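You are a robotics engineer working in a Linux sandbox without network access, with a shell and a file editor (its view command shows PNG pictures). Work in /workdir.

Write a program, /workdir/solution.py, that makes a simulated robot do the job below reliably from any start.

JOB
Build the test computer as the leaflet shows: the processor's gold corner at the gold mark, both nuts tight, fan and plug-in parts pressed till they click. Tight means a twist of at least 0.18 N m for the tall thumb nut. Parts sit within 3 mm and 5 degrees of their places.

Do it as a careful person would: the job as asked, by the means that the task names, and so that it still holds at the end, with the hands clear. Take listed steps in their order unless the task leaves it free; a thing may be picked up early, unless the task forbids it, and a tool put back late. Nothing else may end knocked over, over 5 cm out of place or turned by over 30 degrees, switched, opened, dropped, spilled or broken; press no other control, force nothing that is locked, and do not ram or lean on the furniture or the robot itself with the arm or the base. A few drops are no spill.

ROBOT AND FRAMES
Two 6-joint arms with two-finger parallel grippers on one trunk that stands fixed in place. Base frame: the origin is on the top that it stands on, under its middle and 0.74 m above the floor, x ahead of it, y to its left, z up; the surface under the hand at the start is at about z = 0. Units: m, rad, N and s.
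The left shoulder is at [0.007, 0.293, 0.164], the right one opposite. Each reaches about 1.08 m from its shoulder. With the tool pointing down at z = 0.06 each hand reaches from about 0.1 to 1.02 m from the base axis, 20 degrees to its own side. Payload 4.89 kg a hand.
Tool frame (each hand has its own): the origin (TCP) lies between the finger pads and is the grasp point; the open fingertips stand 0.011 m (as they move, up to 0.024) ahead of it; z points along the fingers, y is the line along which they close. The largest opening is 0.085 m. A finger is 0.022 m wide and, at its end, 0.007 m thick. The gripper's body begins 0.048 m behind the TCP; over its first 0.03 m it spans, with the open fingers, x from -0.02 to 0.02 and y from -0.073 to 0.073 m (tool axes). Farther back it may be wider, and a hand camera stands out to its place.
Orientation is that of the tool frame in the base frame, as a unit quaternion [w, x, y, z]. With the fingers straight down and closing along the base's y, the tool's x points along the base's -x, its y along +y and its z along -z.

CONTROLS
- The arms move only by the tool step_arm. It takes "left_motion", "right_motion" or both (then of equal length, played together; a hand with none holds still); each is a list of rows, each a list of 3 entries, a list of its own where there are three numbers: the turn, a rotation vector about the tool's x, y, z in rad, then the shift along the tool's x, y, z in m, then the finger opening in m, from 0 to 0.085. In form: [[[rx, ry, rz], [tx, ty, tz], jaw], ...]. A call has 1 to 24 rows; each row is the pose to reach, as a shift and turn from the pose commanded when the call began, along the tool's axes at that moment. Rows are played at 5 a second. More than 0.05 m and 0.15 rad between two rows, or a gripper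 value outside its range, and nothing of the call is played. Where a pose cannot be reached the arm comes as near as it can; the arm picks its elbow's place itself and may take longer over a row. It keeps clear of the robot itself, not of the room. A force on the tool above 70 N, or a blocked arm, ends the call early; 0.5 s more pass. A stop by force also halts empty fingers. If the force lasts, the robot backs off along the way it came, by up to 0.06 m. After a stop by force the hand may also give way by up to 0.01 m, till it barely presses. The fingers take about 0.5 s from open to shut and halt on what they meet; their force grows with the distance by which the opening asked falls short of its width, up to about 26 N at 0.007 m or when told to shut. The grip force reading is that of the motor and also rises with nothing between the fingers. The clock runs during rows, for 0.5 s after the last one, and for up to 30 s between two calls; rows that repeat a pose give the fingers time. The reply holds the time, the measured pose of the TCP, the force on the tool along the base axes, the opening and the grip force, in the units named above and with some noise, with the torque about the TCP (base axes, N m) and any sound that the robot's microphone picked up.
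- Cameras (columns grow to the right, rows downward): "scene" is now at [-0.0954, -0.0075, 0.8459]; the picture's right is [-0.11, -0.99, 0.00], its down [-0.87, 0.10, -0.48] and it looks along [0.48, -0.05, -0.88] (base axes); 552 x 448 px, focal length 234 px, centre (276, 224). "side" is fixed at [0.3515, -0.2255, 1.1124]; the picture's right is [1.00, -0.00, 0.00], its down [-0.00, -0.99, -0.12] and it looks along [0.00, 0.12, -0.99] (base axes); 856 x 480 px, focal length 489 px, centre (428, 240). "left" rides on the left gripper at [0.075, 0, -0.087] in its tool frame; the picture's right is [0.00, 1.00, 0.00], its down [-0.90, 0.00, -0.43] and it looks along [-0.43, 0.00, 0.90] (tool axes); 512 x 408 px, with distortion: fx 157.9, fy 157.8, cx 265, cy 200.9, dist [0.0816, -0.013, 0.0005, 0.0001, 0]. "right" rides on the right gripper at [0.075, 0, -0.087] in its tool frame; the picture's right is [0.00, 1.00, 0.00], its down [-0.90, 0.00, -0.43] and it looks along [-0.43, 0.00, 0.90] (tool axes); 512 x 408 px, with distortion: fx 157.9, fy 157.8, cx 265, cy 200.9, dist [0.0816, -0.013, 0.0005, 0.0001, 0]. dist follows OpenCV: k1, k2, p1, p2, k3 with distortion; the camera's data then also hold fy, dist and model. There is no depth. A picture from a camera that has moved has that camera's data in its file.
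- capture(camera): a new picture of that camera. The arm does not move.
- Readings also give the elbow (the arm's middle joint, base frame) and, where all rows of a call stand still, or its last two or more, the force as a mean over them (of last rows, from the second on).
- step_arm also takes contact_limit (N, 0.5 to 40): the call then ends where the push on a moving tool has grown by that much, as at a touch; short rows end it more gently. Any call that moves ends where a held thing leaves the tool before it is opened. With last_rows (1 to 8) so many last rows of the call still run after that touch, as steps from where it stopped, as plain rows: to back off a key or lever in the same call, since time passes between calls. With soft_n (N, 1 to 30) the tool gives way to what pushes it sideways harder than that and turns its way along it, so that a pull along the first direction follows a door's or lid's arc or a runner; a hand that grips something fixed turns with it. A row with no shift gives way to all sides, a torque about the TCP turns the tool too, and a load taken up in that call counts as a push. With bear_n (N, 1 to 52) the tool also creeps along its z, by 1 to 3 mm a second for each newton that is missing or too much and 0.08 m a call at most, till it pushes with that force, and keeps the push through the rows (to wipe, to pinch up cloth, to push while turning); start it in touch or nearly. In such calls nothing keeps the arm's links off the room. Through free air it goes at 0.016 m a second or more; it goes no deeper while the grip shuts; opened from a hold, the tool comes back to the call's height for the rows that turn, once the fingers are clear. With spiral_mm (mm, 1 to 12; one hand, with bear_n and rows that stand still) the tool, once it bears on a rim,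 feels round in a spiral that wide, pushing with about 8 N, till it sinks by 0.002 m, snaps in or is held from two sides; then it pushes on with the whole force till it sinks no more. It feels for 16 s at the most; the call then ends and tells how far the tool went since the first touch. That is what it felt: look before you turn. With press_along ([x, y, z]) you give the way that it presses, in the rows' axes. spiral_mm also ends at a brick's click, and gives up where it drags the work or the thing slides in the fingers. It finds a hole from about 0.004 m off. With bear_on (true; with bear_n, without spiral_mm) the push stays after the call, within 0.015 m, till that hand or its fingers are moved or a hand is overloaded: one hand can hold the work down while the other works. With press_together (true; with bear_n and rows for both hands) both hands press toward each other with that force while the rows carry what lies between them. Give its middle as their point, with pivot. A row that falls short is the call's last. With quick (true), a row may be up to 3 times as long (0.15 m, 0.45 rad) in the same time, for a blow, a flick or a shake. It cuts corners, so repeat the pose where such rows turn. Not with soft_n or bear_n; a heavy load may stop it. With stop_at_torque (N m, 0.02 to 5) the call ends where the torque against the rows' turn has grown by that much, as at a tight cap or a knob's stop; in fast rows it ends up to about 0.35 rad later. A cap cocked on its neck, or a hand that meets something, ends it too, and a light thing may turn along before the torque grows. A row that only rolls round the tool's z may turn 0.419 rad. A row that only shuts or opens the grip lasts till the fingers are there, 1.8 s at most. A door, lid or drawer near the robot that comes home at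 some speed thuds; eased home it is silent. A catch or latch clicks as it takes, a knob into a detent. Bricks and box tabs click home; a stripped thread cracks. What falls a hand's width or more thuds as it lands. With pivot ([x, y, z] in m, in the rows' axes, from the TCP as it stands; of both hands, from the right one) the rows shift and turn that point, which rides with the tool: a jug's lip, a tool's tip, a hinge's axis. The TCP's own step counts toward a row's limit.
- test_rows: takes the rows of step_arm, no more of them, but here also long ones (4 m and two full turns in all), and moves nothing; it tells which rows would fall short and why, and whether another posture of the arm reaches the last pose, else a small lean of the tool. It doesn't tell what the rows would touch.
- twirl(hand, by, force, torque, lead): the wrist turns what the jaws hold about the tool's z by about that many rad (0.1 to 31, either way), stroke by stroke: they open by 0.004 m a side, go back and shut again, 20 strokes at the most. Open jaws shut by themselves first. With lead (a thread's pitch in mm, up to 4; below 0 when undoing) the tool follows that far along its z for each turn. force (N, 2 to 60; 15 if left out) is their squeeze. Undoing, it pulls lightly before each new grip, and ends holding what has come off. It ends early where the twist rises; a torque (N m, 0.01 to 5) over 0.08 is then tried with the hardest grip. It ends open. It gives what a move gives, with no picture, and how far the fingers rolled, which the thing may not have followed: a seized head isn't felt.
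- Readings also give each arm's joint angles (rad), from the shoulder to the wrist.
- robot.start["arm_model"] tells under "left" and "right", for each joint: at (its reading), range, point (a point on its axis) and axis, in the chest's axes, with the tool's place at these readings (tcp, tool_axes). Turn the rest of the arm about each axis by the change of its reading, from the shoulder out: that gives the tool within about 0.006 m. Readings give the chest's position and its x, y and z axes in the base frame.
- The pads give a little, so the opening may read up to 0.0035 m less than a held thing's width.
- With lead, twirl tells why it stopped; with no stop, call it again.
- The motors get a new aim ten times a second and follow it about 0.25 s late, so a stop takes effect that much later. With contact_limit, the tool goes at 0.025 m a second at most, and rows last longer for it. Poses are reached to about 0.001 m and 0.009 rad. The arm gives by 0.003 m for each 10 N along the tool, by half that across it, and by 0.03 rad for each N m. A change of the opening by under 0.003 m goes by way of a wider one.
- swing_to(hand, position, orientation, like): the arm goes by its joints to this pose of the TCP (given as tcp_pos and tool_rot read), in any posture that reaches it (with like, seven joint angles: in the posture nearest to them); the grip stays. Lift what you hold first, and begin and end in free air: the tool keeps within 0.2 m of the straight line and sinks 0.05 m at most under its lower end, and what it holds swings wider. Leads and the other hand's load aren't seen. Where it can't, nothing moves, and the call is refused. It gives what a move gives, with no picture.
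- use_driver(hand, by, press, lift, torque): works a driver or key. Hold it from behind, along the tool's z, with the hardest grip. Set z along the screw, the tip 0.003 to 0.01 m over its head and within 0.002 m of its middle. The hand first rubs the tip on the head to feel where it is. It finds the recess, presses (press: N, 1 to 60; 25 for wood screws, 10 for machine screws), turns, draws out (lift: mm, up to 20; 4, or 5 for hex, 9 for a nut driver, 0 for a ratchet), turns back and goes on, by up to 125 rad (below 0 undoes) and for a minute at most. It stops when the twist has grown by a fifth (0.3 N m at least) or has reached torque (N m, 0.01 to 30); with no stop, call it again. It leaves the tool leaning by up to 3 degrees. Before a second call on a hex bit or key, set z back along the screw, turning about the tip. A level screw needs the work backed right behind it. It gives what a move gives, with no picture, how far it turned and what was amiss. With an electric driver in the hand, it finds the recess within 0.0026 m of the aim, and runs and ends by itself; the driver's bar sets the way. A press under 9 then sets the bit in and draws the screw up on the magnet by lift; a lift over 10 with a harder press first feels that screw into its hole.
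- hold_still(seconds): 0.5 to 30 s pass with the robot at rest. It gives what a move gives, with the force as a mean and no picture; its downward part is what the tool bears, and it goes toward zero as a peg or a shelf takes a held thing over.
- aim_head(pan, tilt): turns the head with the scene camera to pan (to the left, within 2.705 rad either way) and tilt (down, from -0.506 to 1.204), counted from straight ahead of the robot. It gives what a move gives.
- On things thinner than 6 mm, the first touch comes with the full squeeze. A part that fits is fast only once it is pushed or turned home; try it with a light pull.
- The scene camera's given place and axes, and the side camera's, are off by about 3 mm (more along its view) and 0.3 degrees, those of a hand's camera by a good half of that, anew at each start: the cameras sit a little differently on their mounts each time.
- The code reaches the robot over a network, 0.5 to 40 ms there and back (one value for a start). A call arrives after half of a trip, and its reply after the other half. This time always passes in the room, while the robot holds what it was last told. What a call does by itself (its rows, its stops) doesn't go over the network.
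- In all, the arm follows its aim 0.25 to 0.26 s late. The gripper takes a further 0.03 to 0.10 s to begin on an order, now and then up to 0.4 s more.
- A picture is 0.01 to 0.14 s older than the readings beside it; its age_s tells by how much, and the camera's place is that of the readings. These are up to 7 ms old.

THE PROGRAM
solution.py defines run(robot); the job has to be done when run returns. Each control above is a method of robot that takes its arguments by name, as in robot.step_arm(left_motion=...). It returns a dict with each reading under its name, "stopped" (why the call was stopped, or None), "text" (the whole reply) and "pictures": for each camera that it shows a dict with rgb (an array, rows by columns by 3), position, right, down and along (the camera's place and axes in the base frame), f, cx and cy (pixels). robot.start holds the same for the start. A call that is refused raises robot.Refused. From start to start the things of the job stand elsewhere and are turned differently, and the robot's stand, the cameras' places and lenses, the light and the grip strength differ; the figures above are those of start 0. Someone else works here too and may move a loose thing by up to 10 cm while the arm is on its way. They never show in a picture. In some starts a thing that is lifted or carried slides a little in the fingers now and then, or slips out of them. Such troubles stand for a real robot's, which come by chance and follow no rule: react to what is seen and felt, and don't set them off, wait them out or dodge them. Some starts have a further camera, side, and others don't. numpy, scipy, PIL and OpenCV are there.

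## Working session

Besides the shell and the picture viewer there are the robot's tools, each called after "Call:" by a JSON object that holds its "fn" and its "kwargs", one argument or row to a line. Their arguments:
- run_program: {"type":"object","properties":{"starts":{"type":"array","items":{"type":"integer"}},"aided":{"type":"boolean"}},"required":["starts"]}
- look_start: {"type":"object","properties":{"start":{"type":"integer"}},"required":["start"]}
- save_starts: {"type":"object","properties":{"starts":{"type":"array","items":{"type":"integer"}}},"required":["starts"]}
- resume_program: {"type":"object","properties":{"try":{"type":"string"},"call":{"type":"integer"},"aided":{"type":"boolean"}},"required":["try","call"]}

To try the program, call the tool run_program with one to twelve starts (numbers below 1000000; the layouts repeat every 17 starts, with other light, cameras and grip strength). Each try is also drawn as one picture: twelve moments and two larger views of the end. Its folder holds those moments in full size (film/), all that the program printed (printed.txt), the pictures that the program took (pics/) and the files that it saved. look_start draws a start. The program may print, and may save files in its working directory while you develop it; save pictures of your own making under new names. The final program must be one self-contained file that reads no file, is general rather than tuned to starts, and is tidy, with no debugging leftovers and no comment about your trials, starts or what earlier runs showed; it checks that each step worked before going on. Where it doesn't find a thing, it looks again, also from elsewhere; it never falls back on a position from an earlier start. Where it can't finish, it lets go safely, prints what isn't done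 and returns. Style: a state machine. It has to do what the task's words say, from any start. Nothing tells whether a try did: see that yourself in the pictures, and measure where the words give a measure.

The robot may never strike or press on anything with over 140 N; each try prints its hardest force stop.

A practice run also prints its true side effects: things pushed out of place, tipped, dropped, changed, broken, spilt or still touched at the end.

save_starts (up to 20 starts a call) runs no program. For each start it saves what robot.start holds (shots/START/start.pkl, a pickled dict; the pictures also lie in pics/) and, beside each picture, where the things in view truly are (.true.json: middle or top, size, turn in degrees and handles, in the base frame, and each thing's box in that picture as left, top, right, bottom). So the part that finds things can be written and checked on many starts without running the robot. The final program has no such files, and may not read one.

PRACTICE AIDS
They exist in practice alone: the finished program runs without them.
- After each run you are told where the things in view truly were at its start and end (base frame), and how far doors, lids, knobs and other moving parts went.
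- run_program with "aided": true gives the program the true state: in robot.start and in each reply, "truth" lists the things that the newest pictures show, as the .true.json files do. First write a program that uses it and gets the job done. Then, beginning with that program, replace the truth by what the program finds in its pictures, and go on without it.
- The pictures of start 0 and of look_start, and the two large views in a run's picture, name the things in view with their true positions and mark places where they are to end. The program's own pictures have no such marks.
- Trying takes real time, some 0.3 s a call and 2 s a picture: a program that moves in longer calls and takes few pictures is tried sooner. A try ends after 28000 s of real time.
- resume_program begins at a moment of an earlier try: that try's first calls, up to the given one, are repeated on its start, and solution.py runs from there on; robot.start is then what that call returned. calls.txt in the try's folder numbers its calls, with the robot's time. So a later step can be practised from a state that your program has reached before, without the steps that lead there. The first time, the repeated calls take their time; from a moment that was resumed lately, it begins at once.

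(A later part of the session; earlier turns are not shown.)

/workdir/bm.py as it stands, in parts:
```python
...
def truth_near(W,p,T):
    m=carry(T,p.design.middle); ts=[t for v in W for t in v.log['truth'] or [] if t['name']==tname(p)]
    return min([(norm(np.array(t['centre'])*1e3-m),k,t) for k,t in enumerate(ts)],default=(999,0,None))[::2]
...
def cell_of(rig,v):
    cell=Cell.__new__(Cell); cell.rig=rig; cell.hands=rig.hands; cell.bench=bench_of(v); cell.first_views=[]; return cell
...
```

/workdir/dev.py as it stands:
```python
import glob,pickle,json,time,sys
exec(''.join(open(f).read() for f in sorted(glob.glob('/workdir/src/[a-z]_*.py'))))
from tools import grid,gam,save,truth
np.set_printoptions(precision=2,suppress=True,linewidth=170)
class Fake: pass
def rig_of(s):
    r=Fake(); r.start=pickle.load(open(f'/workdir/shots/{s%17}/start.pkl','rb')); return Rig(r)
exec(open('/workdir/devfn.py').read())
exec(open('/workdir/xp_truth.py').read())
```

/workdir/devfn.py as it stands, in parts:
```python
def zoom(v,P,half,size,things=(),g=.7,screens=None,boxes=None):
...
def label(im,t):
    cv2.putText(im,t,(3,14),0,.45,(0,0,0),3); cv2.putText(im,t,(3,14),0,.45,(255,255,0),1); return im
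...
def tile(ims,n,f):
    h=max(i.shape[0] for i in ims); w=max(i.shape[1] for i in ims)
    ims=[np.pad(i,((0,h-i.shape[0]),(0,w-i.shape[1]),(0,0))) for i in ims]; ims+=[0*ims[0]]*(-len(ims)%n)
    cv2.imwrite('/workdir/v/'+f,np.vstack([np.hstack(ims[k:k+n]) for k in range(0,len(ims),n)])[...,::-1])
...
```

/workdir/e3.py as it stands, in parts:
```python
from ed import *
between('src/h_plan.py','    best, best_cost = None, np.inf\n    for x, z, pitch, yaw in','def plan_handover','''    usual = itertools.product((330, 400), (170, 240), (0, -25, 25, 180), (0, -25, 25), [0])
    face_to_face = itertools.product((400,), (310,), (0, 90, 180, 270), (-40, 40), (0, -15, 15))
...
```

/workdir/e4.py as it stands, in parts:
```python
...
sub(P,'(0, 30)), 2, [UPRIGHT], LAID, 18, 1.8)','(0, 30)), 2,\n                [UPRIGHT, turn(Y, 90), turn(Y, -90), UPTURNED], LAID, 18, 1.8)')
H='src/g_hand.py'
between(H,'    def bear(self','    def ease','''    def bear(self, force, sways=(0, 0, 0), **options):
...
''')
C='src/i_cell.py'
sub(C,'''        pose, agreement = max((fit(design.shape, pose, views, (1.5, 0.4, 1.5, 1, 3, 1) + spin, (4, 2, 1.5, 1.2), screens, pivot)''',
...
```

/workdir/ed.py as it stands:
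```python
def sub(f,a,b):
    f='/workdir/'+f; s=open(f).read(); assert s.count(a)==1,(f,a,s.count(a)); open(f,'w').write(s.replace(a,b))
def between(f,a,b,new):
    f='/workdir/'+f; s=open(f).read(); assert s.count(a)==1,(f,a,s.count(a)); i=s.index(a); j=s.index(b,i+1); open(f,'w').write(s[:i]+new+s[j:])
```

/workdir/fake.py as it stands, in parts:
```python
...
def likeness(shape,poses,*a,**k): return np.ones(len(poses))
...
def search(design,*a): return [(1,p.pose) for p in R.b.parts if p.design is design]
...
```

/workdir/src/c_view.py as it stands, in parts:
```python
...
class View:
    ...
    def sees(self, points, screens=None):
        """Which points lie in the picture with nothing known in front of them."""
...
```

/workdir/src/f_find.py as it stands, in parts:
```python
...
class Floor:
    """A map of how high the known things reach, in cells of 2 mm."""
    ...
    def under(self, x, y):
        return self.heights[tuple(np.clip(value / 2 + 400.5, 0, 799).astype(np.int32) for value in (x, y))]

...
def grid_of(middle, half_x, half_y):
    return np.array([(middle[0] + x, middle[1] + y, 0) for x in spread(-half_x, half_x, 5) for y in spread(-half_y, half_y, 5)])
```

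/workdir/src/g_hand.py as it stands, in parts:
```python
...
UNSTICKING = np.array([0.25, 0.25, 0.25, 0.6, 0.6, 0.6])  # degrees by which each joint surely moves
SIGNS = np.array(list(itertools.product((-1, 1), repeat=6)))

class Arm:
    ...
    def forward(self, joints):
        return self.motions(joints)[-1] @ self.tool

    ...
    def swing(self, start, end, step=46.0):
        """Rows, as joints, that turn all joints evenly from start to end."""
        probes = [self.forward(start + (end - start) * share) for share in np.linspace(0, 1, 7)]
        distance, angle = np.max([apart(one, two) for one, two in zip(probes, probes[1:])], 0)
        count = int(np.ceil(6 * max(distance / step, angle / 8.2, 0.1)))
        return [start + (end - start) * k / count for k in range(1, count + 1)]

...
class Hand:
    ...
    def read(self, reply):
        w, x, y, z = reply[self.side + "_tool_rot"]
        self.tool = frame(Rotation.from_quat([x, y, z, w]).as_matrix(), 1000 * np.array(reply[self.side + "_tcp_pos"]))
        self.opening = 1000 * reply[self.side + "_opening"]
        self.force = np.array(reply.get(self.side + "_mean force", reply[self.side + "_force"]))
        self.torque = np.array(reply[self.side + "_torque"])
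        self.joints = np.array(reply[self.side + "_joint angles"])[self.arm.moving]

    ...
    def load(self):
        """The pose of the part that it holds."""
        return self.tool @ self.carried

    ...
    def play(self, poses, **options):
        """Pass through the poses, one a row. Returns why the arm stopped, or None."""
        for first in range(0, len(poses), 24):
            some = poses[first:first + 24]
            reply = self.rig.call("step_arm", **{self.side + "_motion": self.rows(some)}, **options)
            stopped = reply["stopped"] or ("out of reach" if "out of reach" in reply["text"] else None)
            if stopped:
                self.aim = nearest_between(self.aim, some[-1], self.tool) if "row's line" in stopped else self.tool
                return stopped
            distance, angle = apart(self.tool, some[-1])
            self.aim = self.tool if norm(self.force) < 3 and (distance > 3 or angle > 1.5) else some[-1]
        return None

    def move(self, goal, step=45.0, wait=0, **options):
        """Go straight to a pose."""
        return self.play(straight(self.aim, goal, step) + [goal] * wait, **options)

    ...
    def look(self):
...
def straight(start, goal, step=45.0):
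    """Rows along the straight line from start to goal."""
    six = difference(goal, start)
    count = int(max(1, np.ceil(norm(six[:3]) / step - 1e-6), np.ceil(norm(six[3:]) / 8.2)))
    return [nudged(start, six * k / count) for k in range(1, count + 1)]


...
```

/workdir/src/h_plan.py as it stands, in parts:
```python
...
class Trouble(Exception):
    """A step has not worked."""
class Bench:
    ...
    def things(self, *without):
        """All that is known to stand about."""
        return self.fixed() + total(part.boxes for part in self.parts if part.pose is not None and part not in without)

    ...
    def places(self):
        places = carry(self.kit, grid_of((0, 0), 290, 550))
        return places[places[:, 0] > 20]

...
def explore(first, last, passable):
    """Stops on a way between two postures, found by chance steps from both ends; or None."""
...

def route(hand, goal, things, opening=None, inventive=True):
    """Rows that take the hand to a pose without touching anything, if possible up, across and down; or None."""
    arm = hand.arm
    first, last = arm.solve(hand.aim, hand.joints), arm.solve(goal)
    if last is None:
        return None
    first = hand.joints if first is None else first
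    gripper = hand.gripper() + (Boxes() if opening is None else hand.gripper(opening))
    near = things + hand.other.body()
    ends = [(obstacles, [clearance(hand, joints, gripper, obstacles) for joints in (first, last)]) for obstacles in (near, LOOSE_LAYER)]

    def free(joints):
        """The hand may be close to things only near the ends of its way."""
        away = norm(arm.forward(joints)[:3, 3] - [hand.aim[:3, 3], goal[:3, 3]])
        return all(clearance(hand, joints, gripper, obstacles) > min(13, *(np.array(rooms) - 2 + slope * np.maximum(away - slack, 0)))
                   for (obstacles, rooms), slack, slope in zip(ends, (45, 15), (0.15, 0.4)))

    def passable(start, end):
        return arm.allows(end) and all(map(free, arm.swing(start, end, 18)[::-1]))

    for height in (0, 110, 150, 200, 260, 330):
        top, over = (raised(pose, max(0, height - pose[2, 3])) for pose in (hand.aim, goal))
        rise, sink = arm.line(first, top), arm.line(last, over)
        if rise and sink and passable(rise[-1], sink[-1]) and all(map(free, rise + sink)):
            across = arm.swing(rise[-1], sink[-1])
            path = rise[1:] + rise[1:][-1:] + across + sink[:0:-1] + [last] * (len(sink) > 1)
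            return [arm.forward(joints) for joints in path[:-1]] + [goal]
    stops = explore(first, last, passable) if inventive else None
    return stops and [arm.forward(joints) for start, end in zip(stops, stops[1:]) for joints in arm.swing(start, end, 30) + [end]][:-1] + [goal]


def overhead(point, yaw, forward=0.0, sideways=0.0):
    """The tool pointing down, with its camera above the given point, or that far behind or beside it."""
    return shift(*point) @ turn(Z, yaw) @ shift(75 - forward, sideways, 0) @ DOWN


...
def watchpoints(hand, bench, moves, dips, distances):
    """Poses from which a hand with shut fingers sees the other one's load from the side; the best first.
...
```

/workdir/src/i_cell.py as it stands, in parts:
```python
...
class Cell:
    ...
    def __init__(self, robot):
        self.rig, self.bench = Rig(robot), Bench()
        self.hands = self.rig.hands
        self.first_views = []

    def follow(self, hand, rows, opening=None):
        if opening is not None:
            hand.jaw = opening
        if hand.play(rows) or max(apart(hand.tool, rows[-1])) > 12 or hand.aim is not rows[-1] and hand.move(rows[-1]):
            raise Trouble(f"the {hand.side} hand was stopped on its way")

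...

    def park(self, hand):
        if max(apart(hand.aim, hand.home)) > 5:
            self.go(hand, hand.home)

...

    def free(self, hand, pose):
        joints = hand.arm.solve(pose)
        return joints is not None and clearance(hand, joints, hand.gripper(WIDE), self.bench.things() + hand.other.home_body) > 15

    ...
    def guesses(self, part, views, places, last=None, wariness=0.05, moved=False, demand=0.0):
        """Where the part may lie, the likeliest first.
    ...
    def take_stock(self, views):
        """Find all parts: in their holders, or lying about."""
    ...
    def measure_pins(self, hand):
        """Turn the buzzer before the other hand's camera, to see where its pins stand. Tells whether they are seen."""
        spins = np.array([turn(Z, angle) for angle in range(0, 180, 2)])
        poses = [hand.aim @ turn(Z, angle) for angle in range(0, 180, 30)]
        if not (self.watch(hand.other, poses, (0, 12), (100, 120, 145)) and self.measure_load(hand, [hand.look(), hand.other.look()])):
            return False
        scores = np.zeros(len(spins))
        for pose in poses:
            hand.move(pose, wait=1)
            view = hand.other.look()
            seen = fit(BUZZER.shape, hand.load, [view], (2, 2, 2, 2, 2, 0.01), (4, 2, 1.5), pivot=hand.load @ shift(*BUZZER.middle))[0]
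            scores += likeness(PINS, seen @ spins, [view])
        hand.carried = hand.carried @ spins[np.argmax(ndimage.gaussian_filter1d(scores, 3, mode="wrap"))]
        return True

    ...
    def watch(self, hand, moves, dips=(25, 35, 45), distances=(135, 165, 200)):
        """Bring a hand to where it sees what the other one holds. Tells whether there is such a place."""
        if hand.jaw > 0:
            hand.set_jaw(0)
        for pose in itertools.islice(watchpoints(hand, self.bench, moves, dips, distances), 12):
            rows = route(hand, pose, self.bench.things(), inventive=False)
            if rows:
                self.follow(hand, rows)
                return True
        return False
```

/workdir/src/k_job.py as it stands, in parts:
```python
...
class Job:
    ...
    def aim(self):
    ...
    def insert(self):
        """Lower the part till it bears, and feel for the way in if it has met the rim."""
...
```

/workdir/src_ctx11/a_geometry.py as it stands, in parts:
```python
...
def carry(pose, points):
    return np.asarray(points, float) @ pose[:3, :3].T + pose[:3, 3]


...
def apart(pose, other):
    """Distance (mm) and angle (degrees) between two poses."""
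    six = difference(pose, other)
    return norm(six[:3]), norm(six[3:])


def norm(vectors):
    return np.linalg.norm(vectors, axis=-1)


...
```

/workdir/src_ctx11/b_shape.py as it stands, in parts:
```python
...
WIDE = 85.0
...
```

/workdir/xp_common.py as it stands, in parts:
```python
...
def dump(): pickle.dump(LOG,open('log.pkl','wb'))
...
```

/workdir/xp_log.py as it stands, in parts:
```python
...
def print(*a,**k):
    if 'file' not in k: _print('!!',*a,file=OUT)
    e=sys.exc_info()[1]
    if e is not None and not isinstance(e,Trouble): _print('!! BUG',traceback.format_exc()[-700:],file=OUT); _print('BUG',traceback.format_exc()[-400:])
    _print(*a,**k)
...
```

```bash
cd /workdir && W=190 sh lg.sh 022_start16 "^(inspect|find) buzzer" | head -70; grep "stock buzzer" runs/022_start16/detail.txt; W=190 sh lg.sh 022_start16 "^inspect cooler" "^insert cooler" | head -50
```

```text
inspect buzzer #564 t1013
 cred 0.27 doubt 0.00 [19.1 32.1 79.9] tilt 90
find buzzer #569 t1021
 #570 l [49.8 82.4 125.9] F [0.5 -0.7 -0.1] o85.3 ["left hand out of reach, approached as far as the arm can: row 8 (row 8: the arm would meet the robots body; short by 0.012 m and 0.175 rad
!! buzzer: the left hand was stopped on its way
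recover buzzer #570 t1025
find buzzer #570 t1025
 guesses buzzer
 guesses buzzer
 guesses buzzer
 guesses buzzer
 guesses buzzer
!! buzzer: it is not to be seen
give_up buzzer #707 t1219
finish buzzer #707 t1219
!! Not done: buzzer, battery, disk drive
    stock buzzer [26.4 29.9 69.1]
inspect cooler #107 t184
 cred 1.29 doubt 0.00 [201 308.7 18.3] tilt 0 e-t[0 -0.3 -0.7] y-108 t0
judge cooler #112 t193
 l w50 o66 c4.8+2.7 tip[1 0 18] z[-0.3 0 -0.9] y[0 1 0] -> l w50 o66 c4.8+3.9 tip[1 0 18] z[-0.3 0 -0.9] y[0 1 0]
!! cooler: the fingers did not close on it as they should
recover cooler #122 t213
inspect cooler #122 t213
 cred -0.01 doubt 0.15 [202.1 308.8 17.5] tilt 0
find cooler #127 t217
 #134 l [193.8 255 129.4] F [-0.3 0.2 0.5] o85.0 ["left hand out of reach, approached as far as the arm can: row 11 (row 11: the arm would meet the robots body; short by 0.01 m and 0.087 rad
!! cooler: the left hand was stopped on its way
recover cooler #134 t225
find cooler #134 t225
 guesses cooler [135 285 19]
inspect cooler #158 t251
 cred 0.95 doubt 0.00 [134.3 284.6 18.5] tilt 0 e-t[0.3 -0.4 -0.5] y-109 t0
judge cooler #164 t270
 l w50 o66 c7.1+3.8 tip[3 0 21] z[0.7 0 -0.7] y[0 -1 0] -> l w50 o66 c7.1+5.1 tip[3 0 21] z[0.7 0 -0.7] y[0 -1 0]
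show cooler #173 t294
 load True [0.1 0 0.1 -0.1 0.5 0.4] [0.86, 0.47] e-t[-0.2 -0.3 0.4] y-90 t0
```

```bash
cd /workdir && ls runs/022_start16 | head; grep -n "meet the robot" runs/0{17,18,19,20,21,22}*/detail.txt | grep -v "#8[12][0-9] " | cut -c1-330; sed -n '133,136p;569,572p' runs/022_start16/calls.txt | cut -c1-400
```

```text
calls.txt
detail.txt
film
film.png
log.pkl
pics
printed.txt
solution.py
runs/021_start2/detail.txt:420:     #407 l t884 [ 215.5 -108.1  121.7] F [ 0.5  0.3 -0.8]  o0.0 ["left hand out of reach, approached as far as the arm can: row 20 (row 20: the arm would meet the robot's body; short by 0.004 m and 0.0 rad)"]
runs/021_start7/detail.txt:554:     #571 l t1129 [ 228.2 -118.    87.2] F [-0.4  0.5  0.4]  o22.4 ["left hand out of reach, approached as far as the arm can: row 4 (row 4: the arm would meet the robot's body; short by 0.005 m and 0.0 rad)"]
runs/022_start16/detail.txt:106:     #134 l t225 [193.8 255.  129.4] F [-0.3  0.2  0.5]  o85.0 ["left hand out of reach, approached as far as the arm can: row 11 (row 11: the arm would meet the robot's body; short by 0.01 m and 0.087 rad)"]
runs/022_start16/detail.txt:573:     #570 l t1025 [ 49.8  82.4 125.9] F [ 0.5 -0.7 -0.1]  o85.3 ["left hand out of reach, approached as far as the arm can: row 8 (row 8: the arm would meet the robot's body; short by 0.012 m and 0.175 rad)"]
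133 222.1 s capture
134 224.9 s step_arm
135 228.1 s step_arm
136 228.8 s step_arm
569 1021.4 s capture
570 1024.8 s step_arm
571 1029.0 s step_arm
572 1029.8 s step_arm
```

View /workdir/runs/022_start16/film.png

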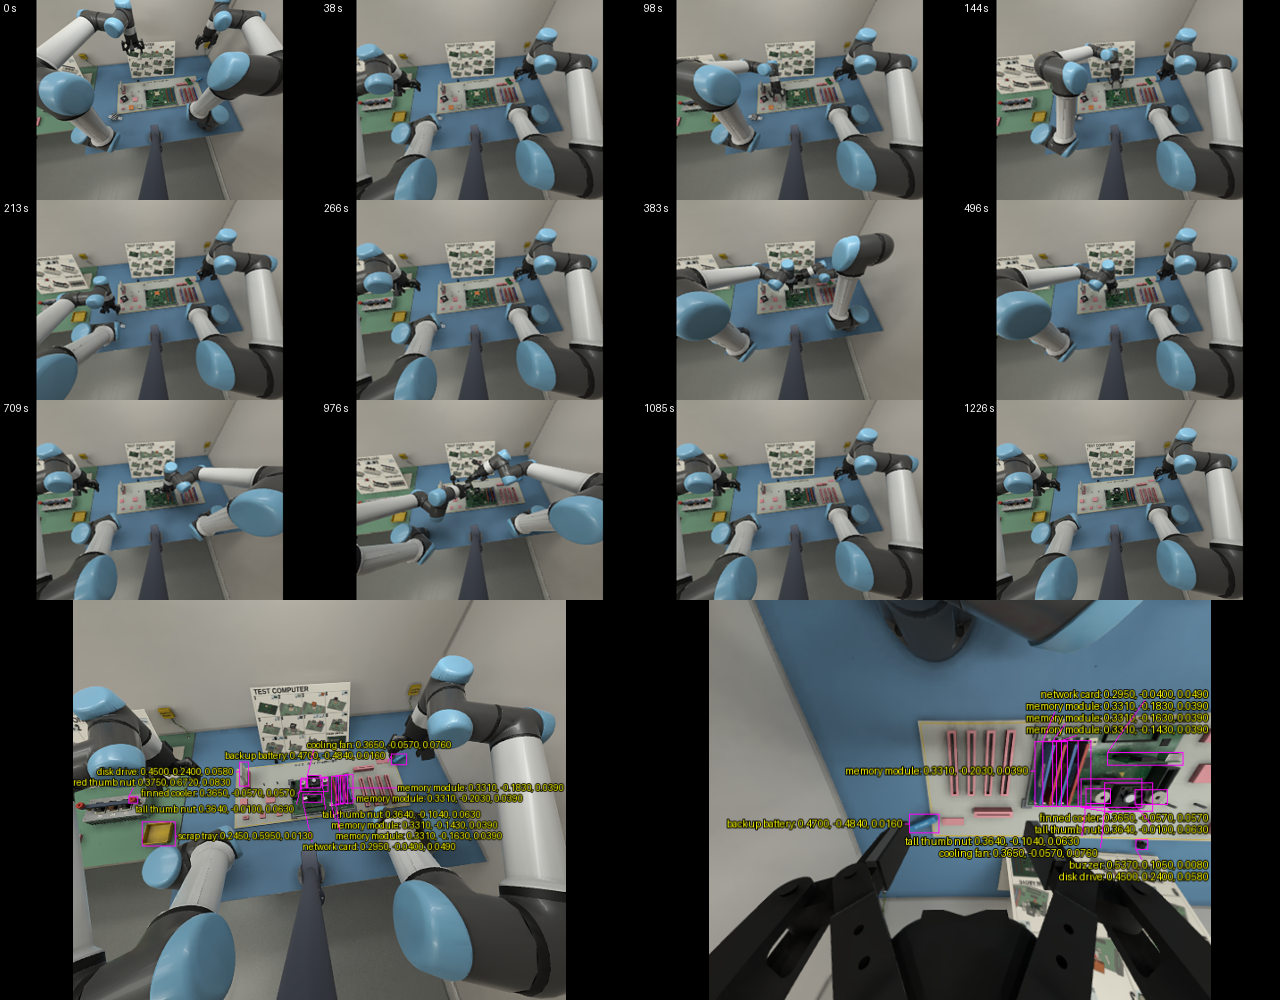

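```bash
cd /workdir && cat > a9.py <<'E'
exec(open('/workdir/bm.py').read().split("if __name__")[0])
V,rig,d=load('022_start16')
P=np.array([537,105,8.])
groups={'survey':[v for v in V if v.tag.startswith('survey')][2:],'find':[v for v in V if v.tag.startswith('find buzzer')]}
print(d['board'][:3,3], V[-1].log['bench']['leaflet'][:3,3])
ims=[]
for k,W in groups.items():
    W2=sorted([v for v in W if v.sees(P[None])[0]],key=lambda v:norm(v.eye-P))[:6]
    print(k,len(W),[int(norm(v.eye-P)) for v in W2])
    ims+=[label(zoom(v,P,45,200),'%s %d'%(k,norm(v.eye-P))) for v in W2]
    cell=cell_of(rig,W[-1]); p=cell.bench.parts[11]; p.pose=None
    G=cell.guesses(p,W[:10] if k=='find' else W,grid_of(P,20,20))
    for T in G: print(carry(T,p.design.middle),likeness(p.design.shape,T[None],W[:10] if k=='find' else W),[likeness(p.design.shape,T[None],[v])[0].round(2) for v in W2])
    print('floor',Floor(cell.bench.things(p)).under(np.array([537.]),np.array([105.])), 'places max x',cell.bench.places()[:,0].max())
tile(ims,6,'a.png')
E
export OMP_NUM_THREADS=1 OPENBLAS_NUM_THREADS=1; python3 a9.py
```

```text
[329.44 -85.56   0.03] [576.49 -47.36   0.08]
survey 16 [275, 363, 372, 394, 430, 431]
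[542.1  105.24   9.46] [0.84] [np.float64(0.84), np.float64(0.0), np.float64(0.0), np.float64(0.0), np.float64(0.0), np.float64(0.0)]
floor [0.32] places max x 619.4630073551017
find 50 [256, 256, 268, 271, 274, 310]
[537.58 104.71  11.15] [0.74] [np.float64(0.15), np.float64(0.16), np.float64(0.94), np.float64(0.96), np.float64(0.25), np.float64(-0.01)]
floor [0.25] places max x 617.9751687902567
```

View /workdir/v/a.png

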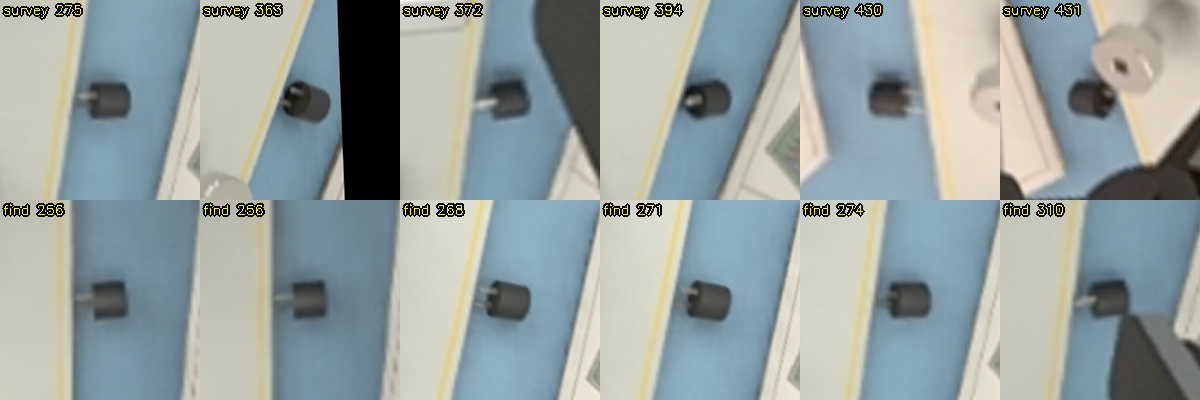

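```bash
cd /workdir && cat > a9.py <<'E'
exec(open('/workdir/bm.py').read().split("if __name__")[0])
V,rig,d=load('022_start15')
P=np.array([353,-6,28.])
W=[v for v in V if 649<v.log['n']<812 and norm(v.eye-P)<270]
ims=[label(zoom(v,P,50,230),'%s %d %d'%(v.tag[:4],v.log['n'],norm(v.eye-P))) for v in W[:20]]
tile(ims,5,'a.png')
E
export OMP_NUM_THREADS=1 OPENBLAS_NUM_THREADS=1; python3 a9.py; grep -n "#64[3-9]" runs/022_start15/detail.txt | cut -c1-200
```

```text
584:carry_over buzzer #646 t1074 real961
585:     #649 r t1084 [277.1 -15.5 101.1] F [ 0.  -0.4  0.5]  o0.1 ['stopped in row 24 (right hand): the held thing left the tool; the commanded pose is now the measured one']
587:recover buzzer #649 t1084 real966
```

View /workdir/v/a.png

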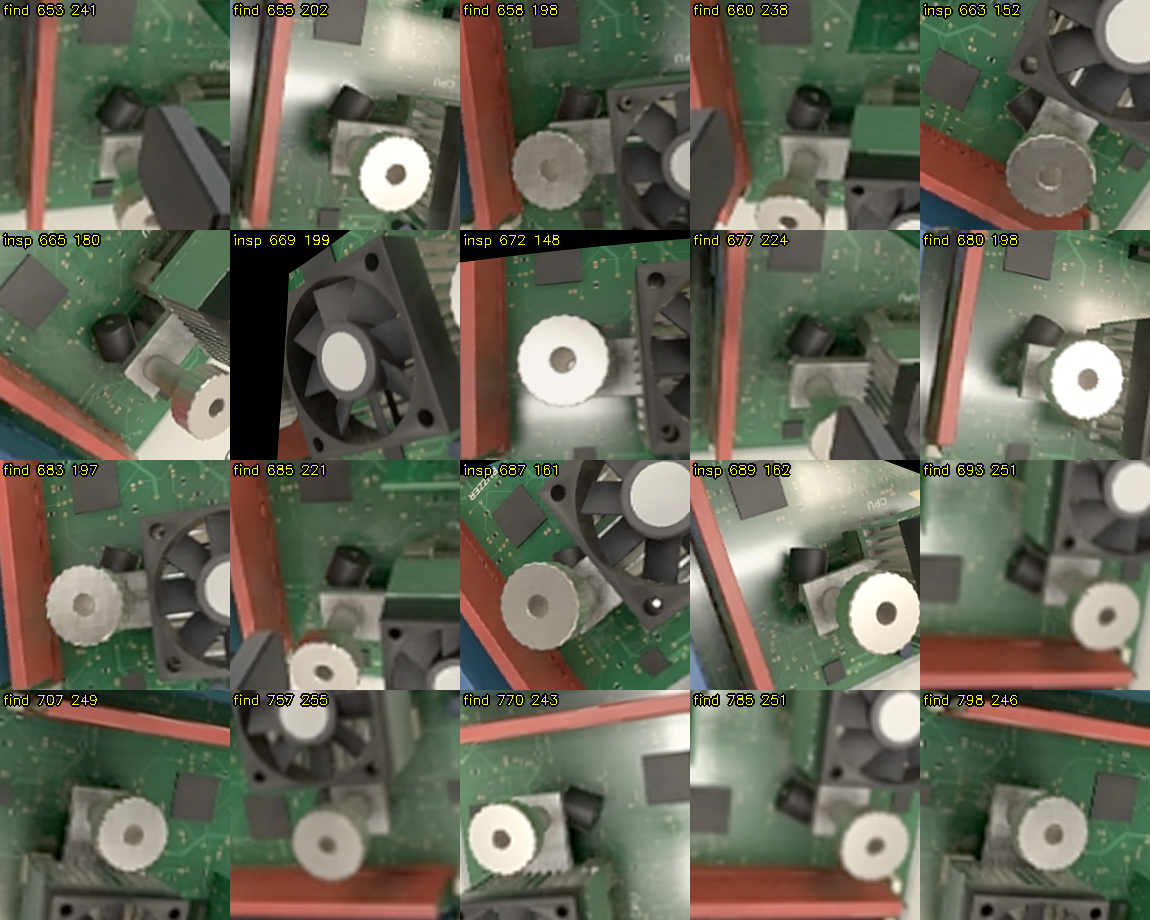

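```bash
cd /workdir && for r in runs/01[0-9]_* runs/02*; do python3 - $r <<'E'
import sys,re
r=sys.argv[1]; st=''; out=[]
for l in open(r+'/detail.txt'):
    if not l.startswith((' ','!')): st=re.sub(r' #.*','',l.strip())
    if 'left the tool' in l: out.append('DROP(%s %s)'%(st,re.search(r'\[.*?\]',l).group(0).replace('  ',' ')))
    if l.startswith('!!') and 'slipped' in l: out.append('slip(%s)'%st)
    if 'thud' in l: out.append('thud(%s)'%st)
print(r[5:],*out)
E
done 2>&1 | cut -c1-330
```

```text
010_start0
010_start13 DROP(carry_over copper block [358.8 -20.8 120.3]) DROP(carry_over nut 1 [373.6 49.5 117.9]) DROP(hand_over network card [306.5 13.3 243.1]) DROP(set_down network card [ 118.4 -188.  57.4])
010_start5 DROP(hand_over network card [302.7 14.1 245.8])
010_start7 thud(set_down network card)
011_start0
012_start0 DROP(hand_over memory module 1 [ 440.5 -440.1 135.2]) thud(hand_over memory module 1) slip(grasp memory module 2) DROP(recover memory module 2 [ 315. -272.4  89.3])
012_start10
012_start13 DROP(carry_over fan [404. 211.2 176.8]) thud(carry_over fan)
012_start6
013_start10
013_start13 DROP(grasp memory module 3 [ 314.8 -352.2  89.8]) slip(grasp memory module 3)
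013_start2
013_start6
014_start6
015_start6
016_start2
017_start10
017_start13
017_start2
017_start6
018_start10
018_start13
018_start2 DROP(grasp memory module 2 [ 225.9 -274.3  89.2]) slip(grasp memory module 2) DROP(release memory module 3 [-0.7 0.1 7.  0.2 -0.1 -0. ]) DROP(release memory module 4 [ 0.8 0.6 8.5 -0.1 0.1 0. ]) DROP(hand_over buzzer [346.6 -30.2 190.2]) thud(hand_over buzzer)
018_start6
019_start1 DROP(grasp memory module 1 [ 282.3 -263.2  84.3]) slip(grasp memory module 1)
019_start3
019_start4
019_start8
020_start1
020_start12
020_start4 slip(grasp nut 1) DROP(set_down nut 1 [388.5 288.7 111.8]) slip(grasp nut 1) slip(grasp nut 1)
020_start9
021_start11
021_start14
021_start15
021_start16 thud(insert copper block)
021_start2 DROP(release memory module 4 [ 1.8 -0.  8.3 0.2 0.1 -0. ])
021_start4
021_start5
021_start7
022_start14 DROP(grasp memory module 4 [ 226.9 -343.9  90.5]) slip(grasp memory module 4)
022_start15 DROP(carry_over buzzer [277.1 -15.5 101.1])
022_start16 DROP(release memory module 3 [ 0.2 -0.1 6.  0.1 -0.  0.2])
022_start5
```

```bash
cd /workdir && cat > /tmp/e.py <<'E'
import sys; sys.path.insert(0,'/workdir')
from ed import *
# routes: alternatives, and turning back
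sub('src/h_plan.py','''def route(hand, goal, things, opening=None, inventive=True):
    """Rows that take the hand to a pose without touching anything, if possible up, across and down; or None."""
''','''def routes(hand, goal, things, opening=None, inventions=2):
    """Ways, as rows, for the hand to a pose without touching anything; first those that go up, across and down."""
''')
sub('src/h_plan.py','''    if last is None:
        return None
    first = hand.joints if first is None else first
''','''    if last is None:
        return
    first, origin = hand.joints if first is None else first, hand.aim
''')
sub('src/h_plan.py','[hand.aim[:3, 3], goal[:3, 3]])','[origin[:3, 3], goal[:3, 3]])')
sub('src/h_plan.py','for pose in (hand.aim, goal))\n        rise','for pose in (origin, goal))\n        rise')
between('src/h_plan.py','            return [arm.forward(joints) for joints in path[:-1]] + [goal]','\n\ndef overhead','''            yield [arm.forward(joints) for joints in path[:-1]] + [goal]
    for _ in range(inventions):
        stops = explore(first, last, passable)
        if stops is None:
            return
        yield [arm.forward(joints) for start, end in zip(stops, stops[1:]) for joints in arm.swing(start, end, 30) + [end]][:-1] + [goal]
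''')
between('src/i_cell.py','    def follow(self','    def park','''    def follow(self, hand, rows):
        """Tells whether the hand has come to the end of the rows. Where they lead too near the robot itself, it turns back."""
        origin, stopped = hand.aim, hand.play(rows)
        if stopped == OUT_OF_REACH:
            back = ([origin] + rows[:np.argmin([sum(apart(row, hand.tool)) for row in rows])])[::-1]
            hand.play(straight(hand.aim, back[0]) + back[1:])
            return False
        if stopped or max(apart(hand.tool, rows[-1])) > 12 or hand.aim is not rows[-1] and hand.move(rows[-1]):
            raise Trouble(f"the {hand.side} hand was stopped on its way")
        return True

    def try_to_go(self, hand, goal, opening=None, tries=1, inventions=1):
        for rows in itertools.islice(routes(hand, goal, self.bench.things(), opening, inventions), tries):
            hand.jaw = hand.jaw if opening is None else opening
            if self.follow(hand, rows):
                return True
        return False

    def go(self, hand, goal, opening=None):
        if not self.try_to_go(hand, goal, opening, 8, 2):
            raise Trouble(f"no free way for the {hand.side} hand")

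''')
between('src/i_cell.py','''        views = []
        for pose in poses:
            rows = route''','    def free(self','''        return [hand.look() for pose in poses if self.try_to_go(hand, pose, WIDE, 2)]

''')
between('src/i_cell.py','        for pose in itertools.islice(watchpoints','        return False','''        poses = itertools.islice(watchpoints(hand, self.bench, moves, dips, distances), 12)
@@''')
sub('src/i_cell.py','@@        return False','        return any(self.try_to_go(hand, pose, inventions=0) for pose in poses)')
sub('src/g_hand.py','("out of reach" if "out of reach" in reply["text"] else None)','(OUT_OF_REACH if OUT_OF_REACH in reply["text"] else None)')
sub('src/g_hand.py','SIGNS = np.array(','OUT_OF_REACH = "out of reach"\nSIGNS = np.array(')
E
python3 /tmp/e.py; grep -n "route(\|follow(" src/*.py; cat t_find.py | head -40; cat xp_truth.py | head -40
```

```text
src/i_cell.py:19:    def follow(self, hand, rows):
src/i_cell.py:33:            if self.follow(hand, rows):
src/i_cell.py:64:                self.follow(hand, straight(hand.aim, above) + straight(above, shift(x, y * hand.sign, z) @ DOWN))
from dev import *
import sys
starts=[int(a) for a in sys.argv[1:]] or (0,2,5,6,7,10,11,13,14,15)
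out={}; G=grid_of((0,0),290,500); G=G[(abs(G[:,0])>90)|(abs(G[:,1])>130)]
for s in starts:
    V,rig,d=load(f'006_start{s}'); b=bench_of(V[3]); W=[v for v in V if v.tag in('survey','board')]; N={p.name:p for p in b.parts}
    things=b.fixed()+total(rod(h.arm.points[0]*(1,1,0),h.arm.points[0],85) for h in rig.hands)+total(q.boxes for q in b.parts if q.holder is not None)
    got=[]; line=[]; t=time.time()
    for name in ('fan','battery','network card','cooler','nut 1','nut 2','buzzer'):
        p=N[name]; true=[q.middle for q in b.parts if q.design is p.design]
        g=carry(b.kit,G)
        for B in got: g=g[B.distances(g+(0,0,B.poses[0,2,3])).min(1)>3]
        R=search(p.design,W,things+total(got),g); R=[r for r in R if not any(B.distances(middles_of(p.design.shape,r[1])[None]).min()<3 for B in got)]
        D=[min(norm(carry(T,p.design.middle)-m) for m in true) for a,T in R]; got.append(p.design.shape.boxes.at(R[0][1]))
        line.append('%s %.2f(%.0f)/%.2f'%(name[:4],R[0][0],D[0],max([a for (a,_),e in zip(R,D) if e>25],default=0)))
    print(s,'%.0fs'%(time.time()-t),' '.join(line))


def truth_pose(part,t):
    """rough pose from a truth entry (tilt direction unknown)"""
    D=part.design; c=np.array(t['centre'])*1e3; R=turn(Z,t['yaw']+90)
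    if t['tilt']>40:
        if D is CARD: R=turn(Z,t['yaw']+90)@D.rests[0]
        elif t['tilt']>150: R=R@UPTURNED
        else: R=R@turn(Y,90)
    return shift(*c)@R@shift(*-D.middle)
def from_truth(bench,T,only=None):
    keys={'processor':'processor','copper':'copper','cooler':'cooler','nut':'nut','fan':'fan','network':'card','buzzer':'buzzer','battery':'battery','disk':'disk'}
    if only is None:
        cu=[t for t in T if 'copper' in t['name']][0]['centre']; bench.kit=bench.board=shift(cu[0]*1e3+65,cu[1]*1e3-260,0)
        lf=[t for t in T if 'leaf' in t['name']][0]; bench.leaflet=shift(lf['centre'][0]*1e3,lf['centre'][1]*1e3,0)@turn(Z,lf['yaw']+90)@shift(-96.5,0,0)
    nuts=[t for t in T if 'nut' in t['name']]
    for p in bench.parts if only is None else [only]:
        if p.holder is not None: p.pose=bench.kit@p.holder; continue
        c=[t for t in T if keys[p.name.split()[0]] in t['name']]
        if p.design is NUT and only is None: c=[nuts.pop(0)]
        if c: p.pose=truth_pose(p,min(c,key=lambda t:0 if p.pose is None else norm(np.array(t['centre'])*1e3-p.middle)))
```

```bash
cd /workdir && grep -n "\.rays(" src/*.py; cat > bs.py <<'E'
"""take_stock benchmark"""
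exec(open('/workdir/bm.py').read().split("if __name__")[0])
for run in sys.argv[1:]:
    d=pickle.load(open(f'runs/{run}/log.pkl','rb')); d['log']=[l for l in d['log'] if l['tag'].startswith('survey')]; pickle.dump(d,open('/tmp/sv%d.pkl'%os.getpid(),'wb')) if 0 else 0
    V,rig,d=load(run); W=[v for v in V if v.tag.startswith('survey')][2:]; cell=cell_of(rig,V[len(W)+2]); b=cell.bench; b.board=b.kit
    for p in b.parts: p.fitted=False
    t=time.time(); cell.take_stock(W); out=[]
    for p in b.parts:
        if p.holder is None: out.append('%s %s'%(p.name[:3],'NONE' if p.pose is None else '%.0f'%truth_near(W,p,p.pose)[0]))
    print(run,len(W),*out,'%.0fs'%(time.time()-t),flush=True)
E
python3 - <<'E'
# keep only survey views of runs for the benchmark
import pickle,os,glob
os.chdir('/workdir')
for r in '012_start0 020_start1 021_start2 019_start3 021_start4 022_start5 018_start6 021_start7 019_start8 020_start9 018_start10 021_start11 020_start12 018_start13 022_start14 022_start15 022_start16'.split():
    d=pickle.load(open(f'runs/{r}/log.pkl','rb')); n=sum(l['tag'].startswith('survey') for l in d['log']); d['log']=d['log'][:n+1]
    os.makedirs('runs/sv'+r.split('start')[1],exist_ok=True); pickle.dump(d,open('runs/sv%s/log.pkl'%r.split('start')[1],'wb'))
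E
sed -i '/d=pickle.load(open(f.runs/d' bs.py
export OMP_NUM_THREADS=1 OPENBLAS_NUM_THREADS=1; (timeout 560 python3 bs.py sv{0,1,2,3,4,5,6,7,8} > /tmp/o1 2>&1 & timeout 560 python3 bs.py sv{9,10,11,12,13,14,15,16} > /tmp/o2 2>&1; wait); cat /tmp/o1 /tmp/o2 | cut -c1-200 | head -30
```

```text
sv0 16 coo 1 nut 1 nut 1 fan 1 net 1 buz 1 bat 1 37s
sv1 16 coo 1 nut 0 nut 1 fan 1 net 1 buz 5 bat 1 32s
sv2 16 coo 5 nut 1 nut 0 fan 1 net 0 buz 1 bat 1 47s
sv3 16 coo 5 nut 0 nut 1 fan 1 net 1 buz 1 bat 2 48s
sv4 16 coo 1 nut 1 nut 0 fan 1 net 1 buz 0 bat 1 34s
sv5 16 coo 1 nut 1 nut 0 fan 1 net 1 buz 1 bat 0 23s
sv6 16 coo 2 nut 0 nut 1 fan 2 net 1 buz 203 bat 3 31s
sv7 16 coo 2 nut 1 nut 1 fan 1 net 1 buz 314 bat 1 32s
sv8 16 coo 1 nut 1 nut 1 fan 1 net 1 buz 1 bat 1 30s
sv9 16 coo 1 nut 0 nut 1 fan 1 net 1 buz 1 bat 0 36s
sv10 16 coo 1 nut 0 nut 1 fan 1 net 0 buz 1 bat 0 33s
sv11 16 coo 1 nut 1 nut 1 fan 0 net 0 buz 8 bat 0 48s
sv12 16 coo 1 nut 0 nut 1 fan 1 net 1 buz 1 bat 1 51s
sv13 16 coo 1 nut 1 nut 1 fan 0 net 1 buz 278 bat 1 37s
sv14 16 coo 1 nut 2 nut 1 fan 1 net 0 buz 1 bat 2 31s
sv15 16 coo 1 nut 1 nut 1 fan 1 net 1 buz 1 bat 1 31s
sv16 16 coo 1 nut 0 nut 0 fan 1 net 0 buz 521 bat 1 30s
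```

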